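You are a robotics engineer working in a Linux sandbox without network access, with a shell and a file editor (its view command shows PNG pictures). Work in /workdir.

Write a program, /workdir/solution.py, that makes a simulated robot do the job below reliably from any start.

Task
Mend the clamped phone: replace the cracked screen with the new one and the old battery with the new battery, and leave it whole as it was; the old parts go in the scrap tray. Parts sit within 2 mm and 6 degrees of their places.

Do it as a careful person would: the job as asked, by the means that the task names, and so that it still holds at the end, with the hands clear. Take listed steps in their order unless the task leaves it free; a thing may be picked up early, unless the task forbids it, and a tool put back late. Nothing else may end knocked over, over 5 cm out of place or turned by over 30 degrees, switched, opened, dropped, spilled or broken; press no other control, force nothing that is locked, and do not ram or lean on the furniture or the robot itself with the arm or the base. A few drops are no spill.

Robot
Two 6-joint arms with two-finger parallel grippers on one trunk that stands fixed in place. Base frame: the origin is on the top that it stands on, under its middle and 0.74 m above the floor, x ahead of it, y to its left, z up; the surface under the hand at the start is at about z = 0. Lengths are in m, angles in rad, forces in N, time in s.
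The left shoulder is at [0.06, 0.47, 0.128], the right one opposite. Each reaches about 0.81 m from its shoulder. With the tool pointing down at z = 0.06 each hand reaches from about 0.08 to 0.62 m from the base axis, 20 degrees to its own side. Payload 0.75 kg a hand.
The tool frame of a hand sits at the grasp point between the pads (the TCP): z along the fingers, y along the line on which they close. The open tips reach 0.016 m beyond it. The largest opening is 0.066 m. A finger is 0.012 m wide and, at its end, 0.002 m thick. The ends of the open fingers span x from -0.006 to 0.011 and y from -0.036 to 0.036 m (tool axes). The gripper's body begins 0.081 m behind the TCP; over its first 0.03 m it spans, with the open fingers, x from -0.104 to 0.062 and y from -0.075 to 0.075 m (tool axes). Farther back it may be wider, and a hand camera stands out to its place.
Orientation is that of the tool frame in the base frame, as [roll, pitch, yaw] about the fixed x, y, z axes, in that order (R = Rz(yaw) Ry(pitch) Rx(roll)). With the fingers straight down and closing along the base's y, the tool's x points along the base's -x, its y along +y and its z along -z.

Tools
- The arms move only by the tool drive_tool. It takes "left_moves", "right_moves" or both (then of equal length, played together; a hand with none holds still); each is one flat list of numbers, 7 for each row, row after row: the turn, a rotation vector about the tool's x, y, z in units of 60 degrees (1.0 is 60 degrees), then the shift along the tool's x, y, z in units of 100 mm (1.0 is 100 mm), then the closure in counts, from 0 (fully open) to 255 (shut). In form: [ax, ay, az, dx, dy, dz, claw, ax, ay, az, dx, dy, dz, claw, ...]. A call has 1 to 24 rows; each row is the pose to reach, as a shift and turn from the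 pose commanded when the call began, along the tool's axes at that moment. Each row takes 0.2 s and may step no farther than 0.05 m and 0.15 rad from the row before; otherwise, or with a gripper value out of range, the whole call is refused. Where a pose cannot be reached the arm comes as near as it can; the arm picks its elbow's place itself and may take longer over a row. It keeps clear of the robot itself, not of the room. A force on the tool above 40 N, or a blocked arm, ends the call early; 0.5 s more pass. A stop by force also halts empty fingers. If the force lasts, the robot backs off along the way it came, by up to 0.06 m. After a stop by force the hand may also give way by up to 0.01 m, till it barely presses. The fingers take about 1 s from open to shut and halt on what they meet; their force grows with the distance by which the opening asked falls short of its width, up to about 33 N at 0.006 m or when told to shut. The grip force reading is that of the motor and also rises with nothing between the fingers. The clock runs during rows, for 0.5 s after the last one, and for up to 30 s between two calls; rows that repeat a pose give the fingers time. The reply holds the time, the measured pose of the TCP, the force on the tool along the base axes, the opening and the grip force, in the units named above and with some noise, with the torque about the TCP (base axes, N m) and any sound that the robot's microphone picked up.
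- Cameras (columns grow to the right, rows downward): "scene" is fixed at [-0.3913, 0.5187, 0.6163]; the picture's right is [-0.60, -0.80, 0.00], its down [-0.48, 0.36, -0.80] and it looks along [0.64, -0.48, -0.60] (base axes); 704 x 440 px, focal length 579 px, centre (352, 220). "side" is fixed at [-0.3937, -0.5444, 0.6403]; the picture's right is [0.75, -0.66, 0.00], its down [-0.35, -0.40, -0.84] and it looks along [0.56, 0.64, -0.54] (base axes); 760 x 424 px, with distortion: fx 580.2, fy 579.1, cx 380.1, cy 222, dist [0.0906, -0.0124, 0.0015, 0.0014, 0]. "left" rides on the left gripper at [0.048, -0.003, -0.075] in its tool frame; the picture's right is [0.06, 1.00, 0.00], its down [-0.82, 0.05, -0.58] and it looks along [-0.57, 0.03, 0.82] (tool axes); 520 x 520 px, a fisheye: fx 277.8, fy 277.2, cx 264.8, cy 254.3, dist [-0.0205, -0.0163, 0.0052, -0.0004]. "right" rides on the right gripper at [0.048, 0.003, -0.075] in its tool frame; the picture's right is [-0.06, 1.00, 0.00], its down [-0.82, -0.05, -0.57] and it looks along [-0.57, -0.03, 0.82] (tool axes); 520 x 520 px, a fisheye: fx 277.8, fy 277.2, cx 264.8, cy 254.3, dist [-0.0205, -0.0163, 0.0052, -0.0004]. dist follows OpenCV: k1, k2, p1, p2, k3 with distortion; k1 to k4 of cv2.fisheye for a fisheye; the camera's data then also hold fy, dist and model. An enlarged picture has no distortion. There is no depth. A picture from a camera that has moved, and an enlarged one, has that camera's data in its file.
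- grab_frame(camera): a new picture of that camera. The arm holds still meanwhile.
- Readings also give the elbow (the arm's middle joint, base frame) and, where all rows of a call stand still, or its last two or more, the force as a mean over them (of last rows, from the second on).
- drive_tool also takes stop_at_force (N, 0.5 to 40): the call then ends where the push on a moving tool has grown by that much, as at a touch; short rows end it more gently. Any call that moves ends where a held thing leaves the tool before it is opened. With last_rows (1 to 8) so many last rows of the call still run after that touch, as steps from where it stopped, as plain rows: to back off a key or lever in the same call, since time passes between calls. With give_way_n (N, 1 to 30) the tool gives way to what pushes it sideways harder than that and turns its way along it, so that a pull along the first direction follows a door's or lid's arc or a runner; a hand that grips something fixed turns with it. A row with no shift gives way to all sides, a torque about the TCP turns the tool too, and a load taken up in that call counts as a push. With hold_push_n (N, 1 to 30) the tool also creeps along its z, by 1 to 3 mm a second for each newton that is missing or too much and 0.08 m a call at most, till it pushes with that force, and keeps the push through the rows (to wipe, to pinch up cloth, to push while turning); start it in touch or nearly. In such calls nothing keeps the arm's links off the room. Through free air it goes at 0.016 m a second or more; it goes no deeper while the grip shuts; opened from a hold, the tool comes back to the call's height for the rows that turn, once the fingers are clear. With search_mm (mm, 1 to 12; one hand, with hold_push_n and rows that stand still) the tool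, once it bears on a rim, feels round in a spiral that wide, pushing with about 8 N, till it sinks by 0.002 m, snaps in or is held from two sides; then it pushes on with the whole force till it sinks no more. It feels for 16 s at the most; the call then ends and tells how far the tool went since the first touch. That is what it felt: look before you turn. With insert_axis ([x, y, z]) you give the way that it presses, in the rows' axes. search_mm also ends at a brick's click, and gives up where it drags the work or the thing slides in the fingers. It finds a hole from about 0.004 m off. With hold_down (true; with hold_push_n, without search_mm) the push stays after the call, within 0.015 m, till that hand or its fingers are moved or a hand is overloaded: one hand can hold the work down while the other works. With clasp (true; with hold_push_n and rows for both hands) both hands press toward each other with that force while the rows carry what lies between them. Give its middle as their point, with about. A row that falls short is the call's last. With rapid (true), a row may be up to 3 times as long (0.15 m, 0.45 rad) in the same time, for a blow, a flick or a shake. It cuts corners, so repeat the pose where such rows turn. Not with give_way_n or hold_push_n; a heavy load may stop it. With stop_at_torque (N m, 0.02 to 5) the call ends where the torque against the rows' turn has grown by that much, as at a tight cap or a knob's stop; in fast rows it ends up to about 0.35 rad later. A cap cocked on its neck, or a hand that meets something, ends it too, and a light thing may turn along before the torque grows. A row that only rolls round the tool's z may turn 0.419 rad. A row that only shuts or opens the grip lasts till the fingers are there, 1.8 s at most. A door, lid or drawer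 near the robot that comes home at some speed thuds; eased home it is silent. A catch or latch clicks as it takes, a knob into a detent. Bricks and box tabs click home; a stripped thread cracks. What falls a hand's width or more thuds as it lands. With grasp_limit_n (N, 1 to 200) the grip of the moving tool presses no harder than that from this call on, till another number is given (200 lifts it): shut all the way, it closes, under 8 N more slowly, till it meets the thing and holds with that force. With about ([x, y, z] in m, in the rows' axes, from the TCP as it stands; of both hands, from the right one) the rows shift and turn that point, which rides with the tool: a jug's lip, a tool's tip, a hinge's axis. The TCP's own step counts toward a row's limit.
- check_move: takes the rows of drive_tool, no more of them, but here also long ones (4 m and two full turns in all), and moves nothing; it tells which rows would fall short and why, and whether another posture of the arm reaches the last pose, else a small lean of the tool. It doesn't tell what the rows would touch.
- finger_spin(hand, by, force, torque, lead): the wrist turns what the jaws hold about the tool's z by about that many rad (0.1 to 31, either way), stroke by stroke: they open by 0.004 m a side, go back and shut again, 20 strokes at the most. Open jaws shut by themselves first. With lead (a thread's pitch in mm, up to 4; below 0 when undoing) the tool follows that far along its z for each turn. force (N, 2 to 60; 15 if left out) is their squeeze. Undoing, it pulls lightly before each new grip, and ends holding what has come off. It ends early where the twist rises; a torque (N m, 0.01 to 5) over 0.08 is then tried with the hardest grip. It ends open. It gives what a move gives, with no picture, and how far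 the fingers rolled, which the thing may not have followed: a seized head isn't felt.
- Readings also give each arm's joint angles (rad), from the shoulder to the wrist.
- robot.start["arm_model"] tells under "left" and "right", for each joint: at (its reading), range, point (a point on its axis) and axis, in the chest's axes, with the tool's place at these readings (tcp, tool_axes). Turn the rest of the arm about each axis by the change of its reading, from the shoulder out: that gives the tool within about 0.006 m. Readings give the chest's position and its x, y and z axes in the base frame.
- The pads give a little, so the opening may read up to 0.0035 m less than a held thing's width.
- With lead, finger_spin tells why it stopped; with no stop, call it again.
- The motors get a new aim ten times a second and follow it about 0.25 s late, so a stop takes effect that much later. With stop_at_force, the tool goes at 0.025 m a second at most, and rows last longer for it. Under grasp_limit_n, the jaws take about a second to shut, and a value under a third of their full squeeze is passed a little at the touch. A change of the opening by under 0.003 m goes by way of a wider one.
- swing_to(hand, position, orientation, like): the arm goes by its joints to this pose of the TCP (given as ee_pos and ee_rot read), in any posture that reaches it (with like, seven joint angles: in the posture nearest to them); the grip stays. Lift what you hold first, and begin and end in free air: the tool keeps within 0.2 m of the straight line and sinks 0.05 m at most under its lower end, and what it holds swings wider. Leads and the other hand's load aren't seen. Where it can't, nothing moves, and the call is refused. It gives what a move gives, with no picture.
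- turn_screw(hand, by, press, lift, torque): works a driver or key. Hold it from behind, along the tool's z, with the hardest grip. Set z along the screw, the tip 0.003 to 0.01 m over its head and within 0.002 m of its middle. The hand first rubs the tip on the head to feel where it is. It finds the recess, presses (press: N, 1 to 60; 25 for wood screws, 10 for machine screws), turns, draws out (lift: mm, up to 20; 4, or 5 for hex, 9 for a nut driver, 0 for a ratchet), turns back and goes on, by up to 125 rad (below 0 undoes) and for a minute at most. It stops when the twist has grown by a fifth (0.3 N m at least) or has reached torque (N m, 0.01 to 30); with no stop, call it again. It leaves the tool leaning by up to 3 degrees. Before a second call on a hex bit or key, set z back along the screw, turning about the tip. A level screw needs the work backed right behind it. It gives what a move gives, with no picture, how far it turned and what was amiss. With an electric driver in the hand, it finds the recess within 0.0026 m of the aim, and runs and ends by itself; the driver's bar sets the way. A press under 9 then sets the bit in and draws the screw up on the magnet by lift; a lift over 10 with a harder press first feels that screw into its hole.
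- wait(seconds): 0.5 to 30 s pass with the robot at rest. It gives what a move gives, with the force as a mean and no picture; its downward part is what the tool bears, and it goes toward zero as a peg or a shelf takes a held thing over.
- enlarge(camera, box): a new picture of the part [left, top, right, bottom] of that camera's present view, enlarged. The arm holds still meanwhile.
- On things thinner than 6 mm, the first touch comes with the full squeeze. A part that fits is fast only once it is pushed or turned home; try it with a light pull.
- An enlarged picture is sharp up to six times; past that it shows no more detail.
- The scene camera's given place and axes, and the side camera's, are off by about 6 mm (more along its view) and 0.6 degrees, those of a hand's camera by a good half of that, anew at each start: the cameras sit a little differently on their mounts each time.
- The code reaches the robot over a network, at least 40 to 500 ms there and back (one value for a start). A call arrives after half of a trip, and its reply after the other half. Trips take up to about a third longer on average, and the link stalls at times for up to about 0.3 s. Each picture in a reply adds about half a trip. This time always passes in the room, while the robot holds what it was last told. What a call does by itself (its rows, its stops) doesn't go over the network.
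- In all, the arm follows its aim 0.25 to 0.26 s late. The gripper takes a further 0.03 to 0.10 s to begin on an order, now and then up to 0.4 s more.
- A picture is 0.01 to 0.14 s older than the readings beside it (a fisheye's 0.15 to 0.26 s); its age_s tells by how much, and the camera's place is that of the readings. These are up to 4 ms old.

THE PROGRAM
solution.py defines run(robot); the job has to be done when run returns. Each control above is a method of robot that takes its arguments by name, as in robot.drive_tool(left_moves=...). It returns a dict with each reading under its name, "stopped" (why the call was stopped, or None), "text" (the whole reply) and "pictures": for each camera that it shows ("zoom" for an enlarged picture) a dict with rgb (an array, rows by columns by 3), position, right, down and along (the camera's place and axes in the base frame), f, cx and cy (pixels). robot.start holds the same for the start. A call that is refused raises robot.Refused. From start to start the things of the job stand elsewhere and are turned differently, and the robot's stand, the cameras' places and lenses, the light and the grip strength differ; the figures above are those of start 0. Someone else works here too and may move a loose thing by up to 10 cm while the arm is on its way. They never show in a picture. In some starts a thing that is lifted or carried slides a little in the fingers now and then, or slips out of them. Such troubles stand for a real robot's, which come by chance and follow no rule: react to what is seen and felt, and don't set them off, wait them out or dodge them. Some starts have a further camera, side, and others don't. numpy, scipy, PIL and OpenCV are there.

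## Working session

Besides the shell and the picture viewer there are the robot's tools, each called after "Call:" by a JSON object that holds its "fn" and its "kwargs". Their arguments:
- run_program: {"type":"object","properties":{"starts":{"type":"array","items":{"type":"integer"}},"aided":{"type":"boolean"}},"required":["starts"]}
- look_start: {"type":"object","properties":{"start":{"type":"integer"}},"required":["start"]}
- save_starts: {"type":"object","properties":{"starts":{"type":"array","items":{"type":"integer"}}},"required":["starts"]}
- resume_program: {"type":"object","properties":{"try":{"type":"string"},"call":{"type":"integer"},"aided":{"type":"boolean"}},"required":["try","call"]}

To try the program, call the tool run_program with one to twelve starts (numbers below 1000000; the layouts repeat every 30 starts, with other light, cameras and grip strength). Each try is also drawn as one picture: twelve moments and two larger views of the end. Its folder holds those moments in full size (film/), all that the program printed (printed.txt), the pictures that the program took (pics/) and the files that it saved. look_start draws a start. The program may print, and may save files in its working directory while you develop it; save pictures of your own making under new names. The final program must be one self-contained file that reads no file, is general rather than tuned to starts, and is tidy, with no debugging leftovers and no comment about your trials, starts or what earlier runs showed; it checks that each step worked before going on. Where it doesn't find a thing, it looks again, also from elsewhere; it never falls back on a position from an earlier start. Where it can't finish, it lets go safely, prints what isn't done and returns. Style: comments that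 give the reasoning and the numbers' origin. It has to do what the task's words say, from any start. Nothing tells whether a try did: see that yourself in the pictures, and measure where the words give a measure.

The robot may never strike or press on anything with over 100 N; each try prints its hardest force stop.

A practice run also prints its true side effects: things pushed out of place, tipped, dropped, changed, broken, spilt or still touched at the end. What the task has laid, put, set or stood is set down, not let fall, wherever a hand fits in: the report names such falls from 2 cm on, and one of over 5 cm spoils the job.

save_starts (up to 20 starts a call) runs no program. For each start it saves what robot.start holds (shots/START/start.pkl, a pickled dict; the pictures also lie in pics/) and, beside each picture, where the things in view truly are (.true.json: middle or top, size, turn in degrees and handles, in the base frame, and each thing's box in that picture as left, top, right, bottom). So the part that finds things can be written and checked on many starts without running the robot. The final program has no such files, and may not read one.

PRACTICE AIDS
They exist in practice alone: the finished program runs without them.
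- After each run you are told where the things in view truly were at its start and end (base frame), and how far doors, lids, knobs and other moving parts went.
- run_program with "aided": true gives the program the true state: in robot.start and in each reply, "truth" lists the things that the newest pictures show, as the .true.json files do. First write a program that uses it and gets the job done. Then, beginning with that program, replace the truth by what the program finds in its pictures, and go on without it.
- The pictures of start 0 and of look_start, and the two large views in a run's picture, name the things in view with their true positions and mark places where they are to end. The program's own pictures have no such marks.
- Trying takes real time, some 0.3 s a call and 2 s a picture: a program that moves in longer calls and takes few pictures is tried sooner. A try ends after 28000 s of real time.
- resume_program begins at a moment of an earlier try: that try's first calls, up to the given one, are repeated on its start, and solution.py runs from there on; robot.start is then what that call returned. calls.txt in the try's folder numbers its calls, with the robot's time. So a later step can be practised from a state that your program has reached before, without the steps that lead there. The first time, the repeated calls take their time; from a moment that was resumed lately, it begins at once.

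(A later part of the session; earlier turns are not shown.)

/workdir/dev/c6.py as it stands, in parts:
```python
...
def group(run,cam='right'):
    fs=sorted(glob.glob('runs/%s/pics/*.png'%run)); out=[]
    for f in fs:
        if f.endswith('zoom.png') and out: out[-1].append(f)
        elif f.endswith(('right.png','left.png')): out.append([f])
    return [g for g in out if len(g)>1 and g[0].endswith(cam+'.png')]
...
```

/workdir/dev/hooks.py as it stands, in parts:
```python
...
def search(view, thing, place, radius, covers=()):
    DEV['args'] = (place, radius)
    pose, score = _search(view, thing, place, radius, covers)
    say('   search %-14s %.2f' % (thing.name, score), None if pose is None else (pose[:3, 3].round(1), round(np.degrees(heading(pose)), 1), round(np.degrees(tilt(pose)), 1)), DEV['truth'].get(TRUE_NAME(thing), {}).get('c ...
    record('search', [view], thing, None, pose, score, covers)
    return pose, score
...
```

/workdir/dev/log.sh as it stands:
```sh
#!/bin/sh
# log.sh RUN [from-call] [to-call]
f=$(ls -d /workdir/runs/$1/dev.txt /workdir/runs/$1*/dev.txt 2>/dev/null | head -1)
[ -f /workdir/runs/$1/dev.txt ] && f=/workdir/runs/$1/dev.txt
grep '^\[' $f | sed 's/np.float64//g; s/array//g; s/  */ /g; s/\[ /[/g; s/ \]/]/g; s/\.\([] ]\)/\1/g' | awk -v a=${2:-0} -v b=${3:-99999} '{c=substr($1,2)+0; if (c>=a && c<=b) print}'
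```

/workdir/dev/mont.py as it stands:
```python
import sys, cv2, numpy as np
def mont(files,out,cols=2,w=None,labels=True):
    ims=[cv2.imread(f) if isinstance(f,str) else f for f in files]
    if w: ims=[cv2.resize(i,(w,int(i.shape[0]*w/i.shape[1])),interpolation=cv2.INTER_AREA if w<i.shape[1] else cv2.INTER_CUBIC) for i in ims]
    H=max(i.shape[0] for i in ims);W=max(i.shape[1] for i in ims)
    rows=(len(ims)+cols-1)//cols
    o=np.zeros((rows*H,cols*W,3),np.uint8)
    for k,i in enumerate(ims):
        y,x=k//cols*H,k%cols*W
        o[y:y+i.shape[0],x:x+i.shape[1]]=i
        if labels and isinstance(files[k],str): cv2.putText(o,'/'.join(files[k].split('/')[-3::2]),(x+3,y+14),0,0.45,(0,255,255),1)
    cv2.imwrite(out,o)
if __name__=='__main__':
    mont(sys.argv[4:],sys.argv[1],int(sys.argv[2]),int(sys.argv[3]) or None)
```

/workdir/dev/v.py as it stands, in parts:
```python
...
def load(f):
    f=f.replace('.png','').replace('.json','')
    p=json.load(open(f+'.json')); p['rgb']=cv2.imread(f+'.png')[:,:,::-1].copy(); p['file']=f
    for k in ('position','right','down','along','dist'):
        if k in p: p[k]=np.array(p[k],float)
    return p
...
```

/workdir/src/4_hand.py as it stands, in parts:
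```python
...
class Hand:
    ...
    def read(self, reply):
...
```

```bash
cd /workdir; dev/log.sh 060_start94 60 200 | cut -c1-170 | head -70; ls runs/060_start94/o*.jpg | xargs -n1 basename | tr '\n' ' '
```

```text
[60 97.0] settle right 6 [-0.07 -0.14 -0.6] [0 -0 0.2]
[64 99.3] follow clamp 1.00 moved [0.15 0.03 -0.08] [0 -0.1 0] 
[67 104.9] touch right 3 [0.04 0.47 3.44] [-0.1 0.1 0]
[69 106.0] follow clamp 1.00 moved [-0.05 -0.22 -0.3] [0.1 -0 0] 
[70 107.9] touch right 1 [-0.61 0.19 0.14] [0 -0.1 0.1]
[72 109.1] follow clamp 1.00 moved [-0.02 0.01 0.16] [0 -0 -0] 
[73 111.0] open right 0 -> 58.7 29.6
[74 114.0] HEARD pop
[74 114.0] glide right [291 51 44] j6 -0.44 [-0.48 -0.15 -4] [0.1 -0.3 -0.1]
[78 116.2] follow clamp 0.97 moved [0.16 0.62 0.24] [-0.1 0.1 -0] 
[78 116.2] follow cracked screen 0.96 moved [-0.26 0.04 0.44] [-0.1 -0.2 -0] in clamp [-0.67 -1.11 57.38] [-0.3 -0.1 0]
[78 116.2] hold [-0.26 0.7 5.36] [0.1 -0.3 -0]
[79 121.1] glide right [291 -250 43] j6 -0.83 [-0.41 0.6 3.47] [-0.2 0.1 0.2]
[81 122.3] follow scrap tray 0.46 moved [-1.45 -2.1 5.75] [-0.5 0.3 -0.2] in clamp [-26.05 243.39 29.11] [-0.9 0.4 -0.1]
[81 122.3] search scrap tray 1.00 (([345.6, -137.5, 21.6]), (90.7), (1.5)) [0.318, -0.185, 0.012]
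[81 122.3] follow scrap tray 1.00 moved [0.01 0.14 0.07] [-0.1 0.1 -0.2] in clamp [-56.74 204.96 21.71] [1.3 1.1 -89]
[82 125.1] glide right [310 -183 40] j6 -0.83 [-0.59 -0.68 -0.01] [0.1 -0 0]
[83 130.2] glide right [305 -179 40] j6 0.89 [-0.16 0.8 -0.75] [-0 -0.2 -0.2]
[84 132.2] glide right [328 -117 41] j6 0.89 [1.44 0.36 -0.88] [-0.1 -0.1 -0.1]
[86 133.4] follow cracked screen 0.93 moved [0.01 0.05 0.11] [0.2 -0.1 -0.1] in clamp [-54.85 183.94 47.2] [1.1 0.7 -88.9]
[86 133.4] hold [-0.25 0.74 5.47] [0.3 -0.4 -0.1]
[87 136.1] glide right [328 -117 7] j6 0.89 [0.08 1.31 -14.88] [-0.9 -0.5 0.3]
[90 141.2] touch right 3 [-2.22 2.86 -20.15] [-1.5 -1 -0.2]
[91 142.4] open right 65.6 -> 65.0 0.1
[92 144.7] glide right [331 -113 50] j6 0.88 [-1.31 1.3 -0.33] [-0.3 -0.1 0.2]
[95 145.8] follow cracked screen 0.54 moved [2.83 -4.76 2.64] [0.5 1.1 -2.3] in clamp [-63 177.93 28.91] [0.6 1.1 -91.1]
[95 145.8] search cracked screen 0.65 (([351.9, -109.2, 34.1]), (87.4), (4.4)) [0.34, -0.127, 0.018]
[95 145.8] !!!! TROUBLE the cracked screen is not inside the tray
[97 149.3] open right 66.0 -> 66.1 0.2
[99 151.2] open left 66.0 -> 65.9 0.0
[99 151.2] ==== STEP 1 scrap the cracked screen
[99 151.2] grasp cracked screen right square at [0 0] width 59.6 rise 0.0 depth 4.2
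[100 153.8] glide right [352 -111 54] j6 0.89 [0.15 -3.27 0.67] [0.1 0.3 0.3]
[101 154.8] open right 65.6 -> 66.1 0.1
[105 157.1] follow cracked screen 0.57 moved [0.85 -0.53 3.35] [4.6 1.9 -1.2] in clamp [-63.53 177.02 32.25] [5.7 -1 -92.2]
[105 157.1] search cracked screen 0.59 (([352.5, -109.5, 32.6]), (87.2), (5.3)) [0.34, -0.127, 0.018]
[105 157.1] grasp cracked screen right square at [0 0] width 59.6 rise 0.0 depth 4.2
[106 162.8] glide right [353 -109 40] j6 0.88 [-0.28 -1.46 -0.48] [0.1 -0 0.2]
[109 165.0] follow cracked screen 0.57 moved [0.36 -0.44 -1.72] [-0.5 0.7 -1] in clamp [-63.85 176.77 30.48] [5.9 -0.1 -93.2]
[109 165.0] search cracked screen 0.69 (([325.3, -108.1, 31.7]), (88.3), (3.5)) [0.34, -0.127, 0.018]
[109 165.0] follow cracked screen 0.69 moved [0.02 0.09 -0.02] [-0.1 0.1 0] in clamp [-36.21 175.69 31.64] [-1.5 3.8 -91.1]
[112 171.8] settle right 3 [0.41 -0.4 -0.14] [-0 0.1 -0]
[114 172.9] follow cracked screen 0.75 moved [0.85 5.49 0.16] [-0.2 -0.3 0] in clamp [-30.73 174.73 31.46] [-1.9 3.7 -91.1]
[116 176.6] settle right 2 [0.72 0.31 0.59] [0.1 0.1 0]
[118 177.7] follow cracked screen 0.64 moved [0.12 0.51 0.72] [-0.9 -0.4 0.2] in clamp [-30.18 174.59 32.14] [-2.9 4.2 -90.8]
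[118 177.7] search cracked screen 0.75 (([345.5, -107.4, 34]), (87.2), (1.9)) [0.34, -0.127, 0.018]
[118 177.7] follow cracked screen 0.75 moved [-0.02 0.07 -0.09] [-0.1 0 0] in clamp [-56.49 174.86 33.88] [1.1 1.9 -92.2]
[121 183.8] settle right 3 [0.74 -0.17 0.98] [0 0.1 -0]
[123 184.9] follow cracked screen 0.62 moved [-0.13 0.83 -0.6] [-0.5 0.6 0.1] in clamp [-55.67 174.98 33.28] [1.2 2.7 -92.1]
[123 184.9] search cracked screen 0.65 (([342.2, -107.9, 32.1]), (88.2), (4.2)) [0.34, -0.127, 0.018]
[123 184.9] follow cracked screen 0.66 moved [0.01 0.09 -0.01] [-0.1 0 0] in clamp [-53.1 175.4 32.11] [-1.5 4.6 -91.1]
[129 196.8] settle right 6 [0.79 0 0.05] [0 0.1 0.1]
[132 199.1] follow cracked screen 0.60 moved [0.42 0.1 0.19] [0.1 -0.2 -0.1] in clamp [-53 174.98 32.27] [-1.6 4.3 -91.2]
[132 199.1] search cracked screen 0.74 (([304.4, -105.5, 33.1]), (88.2), (3.4)) [0.34, -0.127, 0.018]
[132 199.1] follow cracked screen 0.74 moved [0 0.05 -0.01] [-0 -0 -0] in clamp [-15.4 173.38 33.12] [-3 2.4 -91.3]
[134 204.2] settle right 2 [0.49 0.09 -0.59] [0 0.1 0.2]
[136 205.3] follow cracked screen 0.64 moved [-0.59 -8.9 1.39] [0.3 -0.2 0.1] in clamp [-24.19 174.19 35.03] [-2.9 2 -91.2]
[136 205.3] search cracked screen 0.81 (([345.8, -111.8, 23.7]), (90.6), (9.8)) [0.34, -0.127, 0.018]
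[136 205.3] follow cracked screen 0.81 moved [0 0.01 0.03] [0 -0.1 -0] in clamp [-56.87 179.22 23.69] [-8 7.4 -88.6]
[136 205.3] !!!! TROUBLE the hand would not line up with the cracked screen
[138 209.2] open right 72.10000000000001 -> 66.1 0.0
[139 211.0] glide right [304 -106 50] j6 1.02 [-0.04 0.03 0.97] [-0.2 -0 0.1]
[140 212.0] open right 66.0 -> 66.1 0.0
[142 213.9] open left 66.0 -> 65.9 0.0
[142 213.9] ==== STEP 1 scrap the cracked screen
[142 213.9] grasp cracked screen right square at [0 0] width 59.6 rise 0.0 depth 4.2
[143 217.5] glide right [346 -112 49] j6 0.98 [-1.11 -0.6 -0.63] [0.2 0 0]
[144 218.5] open right 65.6 -> 66.1 0.0
[147 219.6] follow cracked screen 0.64 moved [0.67 -0.75 -0.13] [-0.3 -0.3 -0.1] in clamp [-57.61 178.54 23.7] [-8.4 7.4 -88.6]
[147 219.6] search cracked screen 0.65 (([355.6, -109 , 32.3]), (87.2), (4.3)) [0.34, -0.127, 0.018]
o0081_scrap_tray.jpg o0095_cracked_screen.jpg o0105_cracked_screen.jpg o0109_cracked_screen.jpg o0118_cracked_screen.jpg o0123_cracked_screen.jpg o0132_cracked_screen.jpg o0136_cracked_screen.jpg o0147_cracked_screen.jpg o0150_cracked_screen.jpg o0153_cracked_screen.jpg o0158_cracked_screen.jpg o0163_cracked_screen.jpg o0172_cracked_screen.jpg o0175_cracked_screen.jpg o0186_cracked_screen.jpg o0190_cracked_screen.jpg o0195_cracked_screen.jpg o0202_cracked_screen.jpg o0209_cracked_screen.jpg o0212_cracked_screen.jpg o0216_cracked_screen.jpg o0220_cracked_screen.jpg o0224_cracked_screen.jpg o0241_cracked_screen.jpg o0245_cracked_screen.jpg o0249_cracked_screen.jpg o0261_cracked_screen.jpg o0265_cracked_screen.jpg o0268_cracked_screen.jpg o0271_cracked_screen.jpg o0274_cracked_screen.jpg o0278_cracked_screen.jpg o0294_cracked_screen.jpg o0299_cracked_screen.jpg o0314_cracked_screen.jpg o0317_cracked_screen.jpg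 o0333_cracked_screen.jpg o0370_cracked_screen.jpg o0542_scrap_tray.jpg o0548_old_battery.jpg o0755_clamp.jpg o0762_clamp.jpg o0779_cracked_screen.jpg o0782_old_battery.jpg o0826_cracked_screen.jpg o0833_cracked_screen.jpg o0846_old_battery.jpg o0861_old_battery.jpg o0866_old_battery.jpg o0870_old_battery.jpg o0986_old_battery.jpg o1007_cracked_screen.jpg 
```

```bash
cd /workdir; dev/log.sh 060_start94 0 45 | grep -i 'tray\|JOINT' | cut -c1-170; python3 dev/mont.py dev/m1.png 2 700 runs/060_start94/o0081_scrap_tray.jpg runs/060_start94/o0095_cracked_screen.jpg runs/060_start94/o0136_cracked_screen.jpg runs/060_start94/o0542_scrap_tray.jpg
```

```text
[0 0.0] ==== STEP 0 find the phone, the tray and the spares
[30 46.0] search scrap tray 1.00 (([312.9, -177.7, 23.3]), (179.6), (0.4)) [0.318, -0.185, 0.012]
```

View /workdir/dev/m1.png

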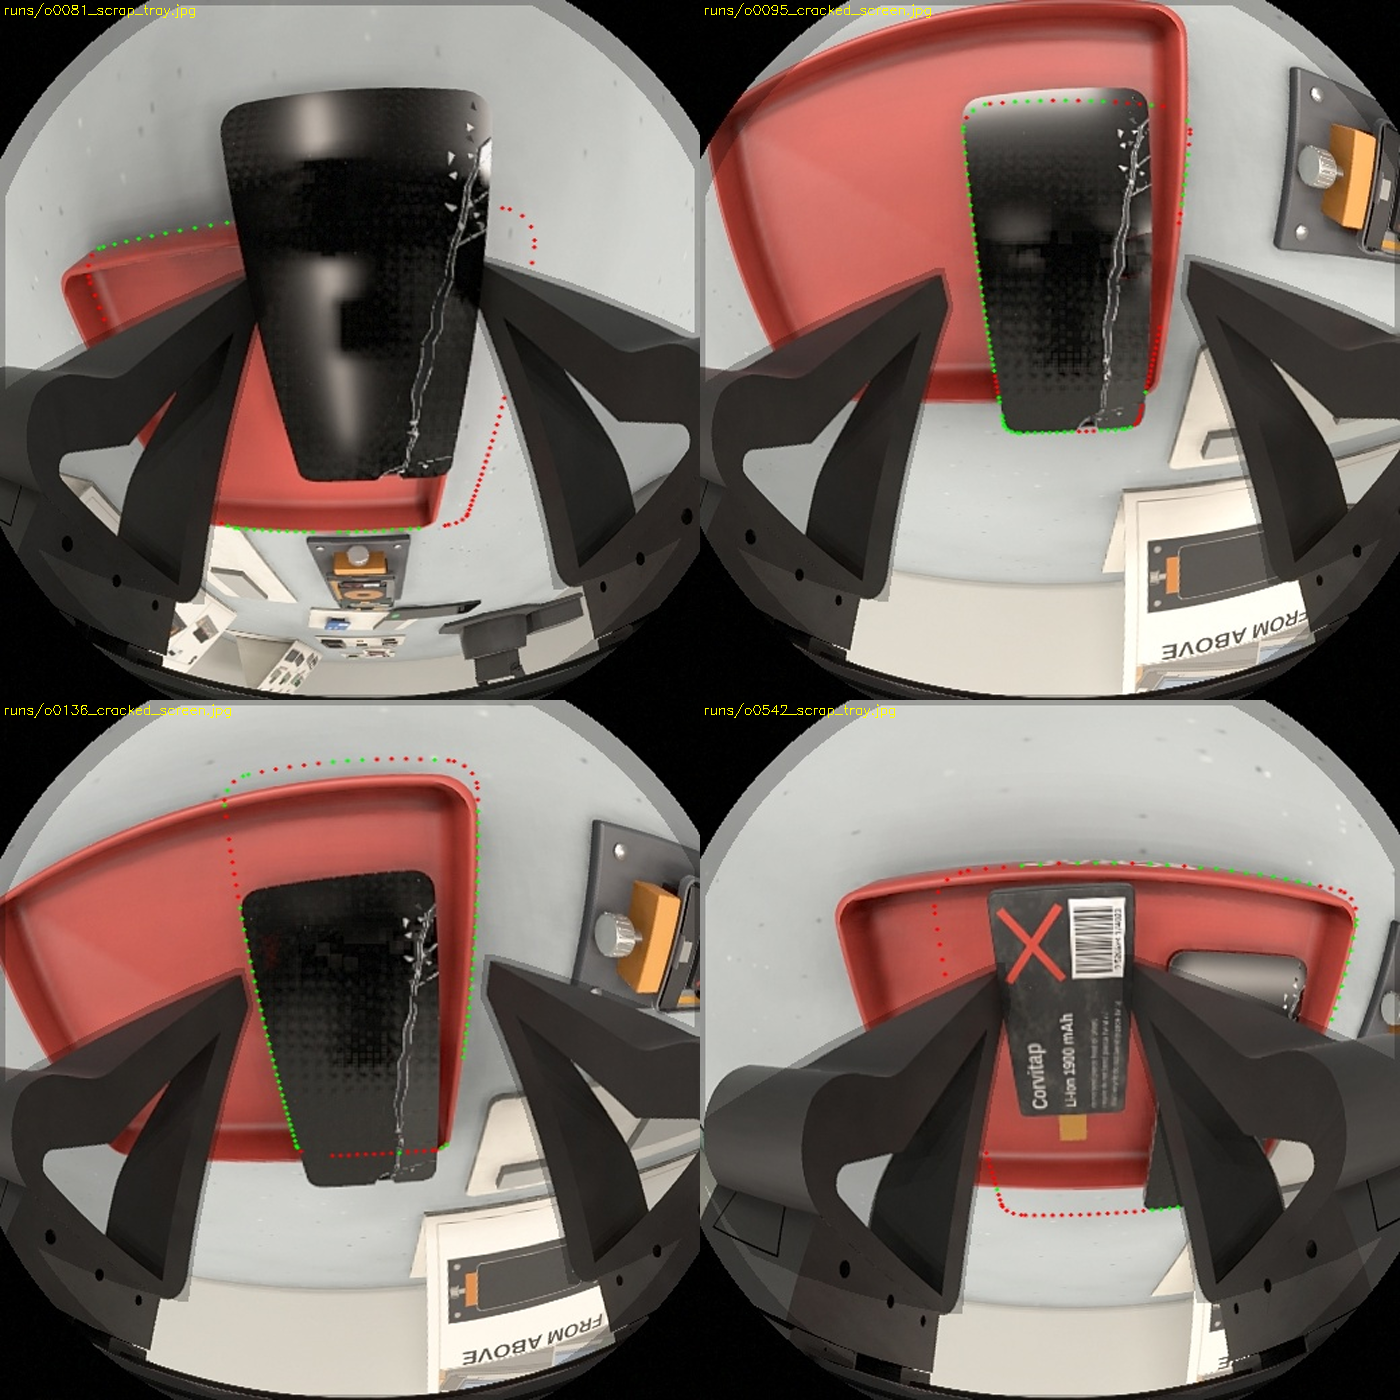

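```bash
cd /workdir; python3 - <<'E'
import pickle,glob,re
import numpy as np
L=pickle.load(open('runs/060_start89/log.pkl','rb'))['log']
for c,name,kw,r in L:
    if c in (300,316,328,332,333,334,336,338,342,346,347) and 'left_ee_pos' in r: print(c,name,r['left_ee_pos'],r['left_joint angles'],r['left_contact_force'])
out={}
for f in sorted(glob.glob('runs/0[56]*/dev.txt')):
    t=open(f).read()
    if 'STEP 10' not in t: continue
    t=t[t.index('STEP 10'):]
    for n in ('scrap tray','cracked screen','old battery'):
        m=re.search(r'follow %s +([\d.]+)'%n,t)
        if m: out.setdefault(n,[]).append(float(m.group(1)))
for n,v in out.items(): print(n,np.sort(v)[:14],len(v))
E
dev/log.sh 060_start89 218 316 | grep -v 'follow clamp' | cut -c1-150 | tail -22
```

```text
300 drive_tool [0.2919, -0.0607, 0.0351] [1.189, 0.981, 0.0, 0.628, -0.086, 1.548, -0.396] [6.1, -12.7, 0.1]
316 drive_tool [0.2922, -0.061, 0.0354] [1.19, 1.004, 0.0, 0.583, -0.091, 1.585, -0.393] [1.1, -2.0, -1.3]
328 drive_tool [0.2921, -0.061, 0.0373] [1.189, 0.993, 0.0, 0.597, -0.087, 1.574, -0.393] [2.5, -6.1, 0.0]
332 drive_tool [0.2928, -0.0617, 0.0347] [1.19, 1.016, 0.0, 0.562, -0.094, 1.595, -0.393] [4.8, -11.8, 2.9]
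333 drive_tool [0.2928, -0.0618, 0.0347] [1.189, 1.025, 0.0, 0.545, -0.091, 1.607, -0.393] [-3.6, 10.3, 4.3]
334 drive_tool [0.2904, -0.0619, 0.0342] [1.192, 1.025, 0.0, 0.546, -0.087, 1.611, -0.391] [-0.6, -1.2, 8.4]
336 drive_tool [0.2903, -0.0619, 0.0342] [1.192, 1.025, 0.0, 0.546, -0.087, 1.611, -0.391] [0.2, -0.1, 9.7]
338 drive_tool [0.2905, -0.0628, 0.0345] [1.192, 1.026, 0.0, 0.541, -0.086, 1.609, -0.391] [3.1, -8.5, 1.0]
342 drive_tool [0.2925, -0.0614, 0.0351] [1.189, 1.026, 0.0, 0.539, -0.091, 1.616, -0.391] [-2.7, 7.3, -1.7]
346 drive_tool [0.2925, -0.0623, 0.0355] [1.189, 1.025, 0.0, 0.541, -0.089, 1.611, -0.391] [2.2, -4.5, 0.1]
347 drive_tool [0.2925, -0.0626, 0.0357] [1.19, 1.093, 0.0, 0.408, -0.091, 1.703, -0.396] [7.1, -16.9, -9.7]
cracked screen [0.64 0.65 0.66 0.69 0.69 0.69 0.69 0.7  0.7  0.72 0.73 0.73 0.73 0.73] 46
old battery [0.2  0.78 0.8  0.8  0.82 0.82 0.82 0.82 0.82 0.82 0.82 0.82 0.82 0.87] 46
scrap tray [0.98 0.98 0.98 0.98 0.98 0.98 0.98 0.99 0.99 0.99 0.99 0.99 0.99 0.99] 28
[249 344.3] glide left [417 202 46] j6 -1.18 [-0.81 -0.92 0.73] [0 -0.2 0]
[254 347.5] follow new battery 0.98 moved [0.07 0.09 0.04] [-0.2 -0.1 -0.2] in clamp [123.06 247.66 48.91] [-0.2 0.1 -15.9]
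[254 347.5] hold [0.07 0.94 3.43] [-0.1 0 -0.2]
[255 352.2] glide left [295 -57 43] j6 -0.40 [0.55 -0.01 -0.56] [-0.1 -0.1 0.2]
[258 353.2] follow new battery 0.89 moved [0.07 -0.08 -0.07] [0.2 -0 0.1] in clamp [0.13 -12.41 47.08] [0.4 0 0.2]
[258 353.2] hold [0.14 0.86 3.37] [0.1 -0 -0]
[259 355.9] settle left 1 [0.71 -0.75 0.93] [-0.1 -0 -0]
[264 359.1] follow new battery 0.94 moved [-0.13 -0.03 -0.26] [-0.2 0.2 -0.2] in clamp [-1.72 -8.07 30.41] [0.1 0.2 -0.2]
[264 359.1] hold [0.01 0.84 3.11] [-0.1 0.2 -0.2]
[266 362.8] settle left 2 [1.12 -0.58 -0.05] [0.1 0 -0.1]
[269 363.9] follow new battery 0.93 moved [-0.06 -0.03 -0.16] [-0.2 0.1 -0.1] in clamp [-0.57 -10.17 31.39] [-0.1 0.3 -0]
[269 363.9] hold [-0.04 0.81 2.95] [-0.2 0.3 -0.3]
[277 377.3] settle left 8 [0.11 -0.36 -0.61] [0 0.1 -0.1]
[282 380.5] follow new battery 0.83 moved [-0.05 0.17 -0.06] [-1.8 0.1 -0.2] in clamp [-0.28 -10.64 29.73] [-1.8 0.1 -0]
[282 380.5] hold [-0.09 0.98 2.88] [-2.1 0.4 -0.5]
[290 393.7] settle left 8 [-0.33 0.37 0.12] [-0 -0.1 -0.1]
[293 394.8] follow new battery 0.94 moved [0.13 -0.02 0.3] [0.4 -0.3 0.2] in clamp [1.05 -12.22 28.63] [0.4 -0.3 0.3]
[293 394.8] hold [0.04 0.97 3.19] [-1.7 0.1 -0.2]
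[303 411.1] settle left 10 [-0.55 -0.29 0.58] [0.1 -0.1 0]
[306 412.2] follow new battery 0.88 moved [-0.1 0.04 -0.22] [-0.3 0.2 -0.2] in clamp [-0.69 -10.95 27.52] [-0.4 0.2 -0.2]
[306 412.2] hold [-0.06 1 2.96] [-2 0.3 -0.4]
[316 428.6] settle left 10 [0.5 -0.35 2.68] [0 0.1 0.1]
```

```bash
cd /workdir; dev/log.sh 060_start94 765 1012 | grep -v 'glide\|open\|settle\|follow clamp' | cut -c1-160 | head -50; python3 dev/mont.py dev/m1.png 3 500 runs/060_start94/o0782_old_battery.jpg runs/060_start94/o0846_old_battery.jpg runs/060_start94/o0861_old_battery.jpg runs/060_start94/o0870_old_battery.jpg runs/060_start94/o0986_old_battery.jpg runs/060_start94/o1007_cracked_screen.jpg
```

```text
[769 1175.9] follow new screen 0.92 moved [0.07 -0.42 -0.25] [0.1 0.2 0.1] in clamp [0.09 0.01 29.4] [-0.1 -0 0]
[769 1175.9] off_seat 0.35
[769 1175.9] errors [([35., 38., -70., -38., 5., 35]), ([39., -15., 34., -81., -46., -32])] shortfall [[[0.5, 4.1, 1.5, -0.7, 1.3, 0.0], [-0.9, -0.6, -0.8, -1.1
[769 1175.9] ==== STEP 10 see that the old parts are still in the tray
[776 1190.4] follow scrap tray 0.98 moved [-0.78 0.51 0.7] [0.1 -0.8 -0.1] in clamp [39 -229.66 28.44] [0.2 0 179.1]
[779 1192.0] follow cracked screen 0.69 moved [8.5 -9.98 4.23] [-1.1 1.2 0.8] in clamp [59.48 -176.7 25.53] [-8.7 -8.1 90.7]
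[782 1193.8] follow old battery 0.20 moved [-3.79 1.07 7.25] [1.6 -1 -1.5] in clamp [71.59 -225.87 26.45] [2.8 -2.6 -4.4]
[782 1193.8] search old battery 0.86 (([359.8, -161.6, 27.5]), (-4.3), (20.8)) [0.354, -0.167, 0.021]
[782 1193.8] follow old battery 0.86 moved [0.11 -0.33 -0.82] [0.2 0.5 0.2] in clamp [71.56 -229 26.69] [18 -10.4 -1.9]
[782 1193.8] !!!! TROUBLE an old part is no longer inside the tray
[786 1199.8] ==== STEP 10 see that the old parts are still in the tray
[786 1199.8] grasp cracked screen right square at [0 -48] width 59.6 rise 0.0 depth 4.2
[791 1205.2] follow cracked screen 0.73 moved [2.53 1.71 -2.28] [0.9 -0.7 -0.4] in clamp [58.19 -174.21 22.95] [-7.4 -8 90.5]
[791 1205.2] grasp cracked screen right square at [0 -54] width 59.6 rise 0.0 depth 3.0
[797 1211.0] follow cracked screen 0.81 moved [-0.41 -0.15 -0.34] [-0.1 -0.2 0.2] in clamp [58.4 -174.62 22.64] [-7.4 -8.2 90.6]
[804 1218.7] follow cracked screen 0.83 moved [0.11 0 -0.24] [-0 -0.1 -0.1] in clamp [58.43 -174.51 22.41] [-7.4 -8.3 90.6]
[807 1224.2] touch right 3 [0.38 0.46 -0.2] [-0.2 0.1 0.2]
[811 1226.4] follow cracked screen 0.85 moved [0.02 -0.02 -0.06] [-0.3 -0.2 0.1] in clamp [58.46 -174.49 22.35] [-7.5 -8.7 90.7]
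[817 1233.7] follow cracked screen 0.86 moved [0.07 0.21 -0.08] [0.6 0.1 -0.3] in clamp [57.92 -175.61 48.15] [0.4 0.7 90.5]
[817 1233.7] hold [0.07 -0.35 3.6] [0.1 -0.2 -0.3]
[822 1243.9] follow scrap tray 0.95 moved [-1.65 -0.42 -1.41] [0.1 0 0] in clamp [40.66 -229.27 27.02] [0.1 0.2 179.2]
[826 1247.4] follow cracked screen 0.70 moved [-0.1 0.1 -0.11] [-0.2 0.1 0.1] in clamp [20.56 -231.24 44.6] [0.1 0.4 179.2]
[826 1247.4] hold [-0.03 -0.24 3.49] [-0.1 -0.1 -0.2]
[828 1251.8] touch right 1 [0.1 -0.84 -0.19] [-0.1 -0 -0.1]
[833 1256.8] follow cracked screen 0.52 moved [0.51 1.38 2.17] [0 -0 -0.1] in clamp [20.05 -230.46 14.1] [0.3 0.2 179.1]
[833 1256.8] search cracked screen 0.22 (([315.3, -179 , 11.4]), (177.3), (0.1)) [0.303, -0.176, 0.009]
[840 1268.8] follow scrap tray 0.92 moved [0.23 -0.02 0.98] [-0.2 -0 -0] in clamp [40.43 -229.25 28] [0.2 -0.1 179.1]
[843 1270.6] follow cracked screen 0.75 moved [-2.15 -1.06 3.23] [0.7 4.9 -0.2] in clamp [22.22 -229.43 17.32] [-7.3 1.4 178.8]
[846 1272.2] follow old battery 0.09 moved [-12 -12.73 5.3] [-0.6 0.1 1.5] in clamp [58.75 -241.99 25.63] [17.2 -10.5 -0.4]
[846 1272.2] search old battery 0.20 (([388 , -168 , 25.9]), (-164.1), (31.8)) [0.37, -0.243, 0.02]
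[846 1272.2] !!!! TROUBLE the old battery is not where it was
[850 1277.8] ==== STEP 10 see that the old parts are still in the tray
[861 1289.8] search old battery 0.74 (([370.9, -228.1, 31.3]), (-99.5), (5.5)) [0.37, -0.243, 0.02]
[861 1289.8] search old battery 0.77 (([369.4, -227.7, 33.6]), (-99.2), (5.2)) [0.37, -0.243, 0.02]
[861 1289.8] search old battery 0.75 (([368.7, -227.5, 35.6]), (-99.2), (3.6)) [0.37, -0.243, 0.02]
[861 1289.8] search old battery 0.28 (([338 , -234.8, 26.4]), (-112.3), (13.1)) [0.37, -0.243, 0.02]
[861 1289.8] search old battery 0.52 (([409.1, -199.4, 24.7]), (-166.9), (50.6)) [0.37, -0.243, 0.02]
[861 1289.8] search old battery 0.49 (([372.1, -224.1, 32.3]), (-107.0), (2.3)) [0.37, -0.243, 0.02]
[861 1289.8] search old battery 0.26 (([268.7, -153.3, 30.2]), (-12.4), (24.1)) [0.37, -0.243, 0.02]
[861 1289.8] search old battery 0.32 (([262.6, -184.9, 28]), (166.2), (27.5)) [0.37, -0.243, 0.02]
[861 1289.8] search old battery 0.43 (([276.4, -41.1, 27.1]), (-7.7), (0.8)) [0.37, -0.243, 0.02]
[861 1289.8] JOINT old battery 0.58 (([368.7, -225.9, 30]), (-103.1), (13.5)) [[0.37, -0.243, 0.02], 172.0, 161]
[861 1289.8] grasp old battery right square at [0 0] width 34.0 rise 0.0 depth 4.0
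[866 1313.0] follow old battery 0.51 moved [-2.16 4.91 -1.88] [1.2 0.1 -0.3] in clamp [86.29 -292.37 28.4] [-3.5 -15.7 -101.5]
[866 1313.0] search old battery 0.50 (([370.5, -229 , 37.1]), (-95.1), (2.9)) [0.37, -0.243, 0.02]
[866 1313.0] grasp old battery right square at [0 0] width 34.0 rise 0.0 depth 4.0
[870 1317.8] follow old battery 0.45 moved [-0.98 -0.5 -0.62] [0.4 0.4 -1] in clamp [86.09 -291.47 27.54] [-2.7 -15.9 -102.4]
[870 1317.8] search old battery 0.48 (([372.4, -223.9, 32.6]), (-103.0), (4.2)) [0.37, -0.243, 0.02]
[870 1317.8] !!!! TROUBLE the old battery is not where it was
[876 1327.1] ==== STEP 10 see that the old parts are still in the tray
```

View /workdir/dev/m1.png

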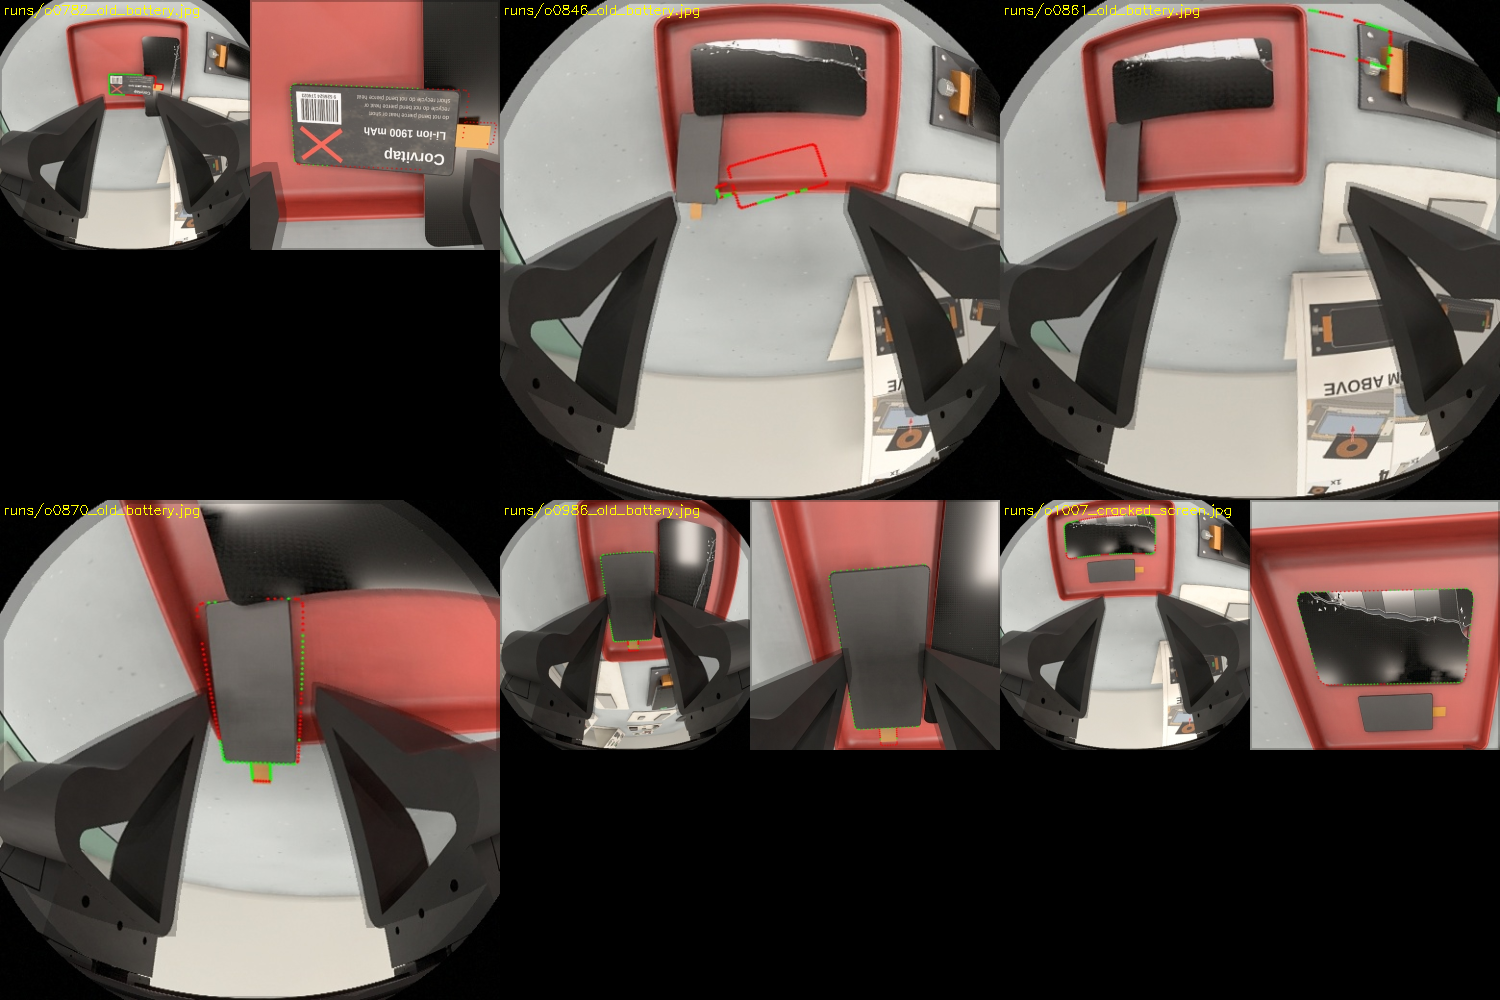

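```bash
cd /workdir; python3 - <<'E'
import pickle,glob,re
import numpy as np
rows=[]
for f in sorted(glob.glob('runs/0[56]*/dev.txt')+glob.glob('runs/049*/dev.txt')):
    t=open(f).read()
    for k in (6,7,8,9):
        m=re.search(r'STEP %d .*?(?=STEP|\Z)'%k,t,re.S)
        if not m or 'hold' not in m.group(0): continue
        s=m.group(0); s=s[s.index('hold'):]
        p=re.search(r'\[ *(\d+) [^\n]*push 3',s)
        if not p: continue
        c=int(p.group(1)); s=s[:p.start()]
        st=re.findall(r'settle (\w+) (\d+)',s)
        if not st: continue
        rows.append((f,k,c,st[0][0],sum(int(n) for _,n in st),len(st)))
cache={}
out=[]
for f,k,c,side,n,m in rows:
    if f not in cache:
        cache={f:{e[0]:e[3] for e in pickle.load(open(f.replace('dev.txt','log.pkl'),'rb'))['log']}}
    r=cache[f][c]
    out.append((r[side+'_joint angles'][3],n,m,k,f[5:16]))
out.sort()
for o in out[:22]: print(o)
for lo,hi in ((0,.7),(.7,.8),(.8,.9),(.9,1.1),(1.1,1.4),(1.4,3)):
    v=[o[1] for o in out if lo<=o[0]<hi]; print(lo,hi,len(v),np.mean(v).round(1),max(v))
E
```

```text
(0.545, 47, 7, 6, '060_start89')
(0.646, 2, 2, 6, '049_start44')
(0.674, 11, 2, 6, '051_start56')
(0.679, 2, 2, 6, '060_start95')
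(0.682, 6, 3, 6, '056_start86')
(0.686, 7, 2, 6, '049_start59')
(0.688, 27, 4, 6, '056_start82')
(0.693, 10, 2, 6, '049_start35')
(0.726, 5, 2, 6, '051_start58')
(0.731, 6, 3, 6, '051_start52')
(0.747, 17, 3, 6, '060_start88')
(0.808, 6, 2, 9, '056_start86')
(0.815, 7, 2, 9, '051_start52')
(0.826, 6, 2, 9, '051_start56')
(0.836, 6, 2, 9, '056_start82')
(0.864, 9, 2, 9, '049_start59')
(0.967, 8, 2, 9, '049_start35')
(1.058, 4, 2, 6, '060_start92')
(1.058, 23, 5, 6, '050_start32')
(1.112, 6, 2, 9, '050_start32')
(1.122, 5, 2, 6, '050_start33')
(1.124, 2, 2, 8, '049_start55')
0 0.7 8 14.0 47
0.7 0.8 3 9.3 17
0.8 0.9 5 6.8 9
0.9 1.1 3 11.7 23
1.1 1.4 89 5.4 18
1.4 3 93 5.2 17
```

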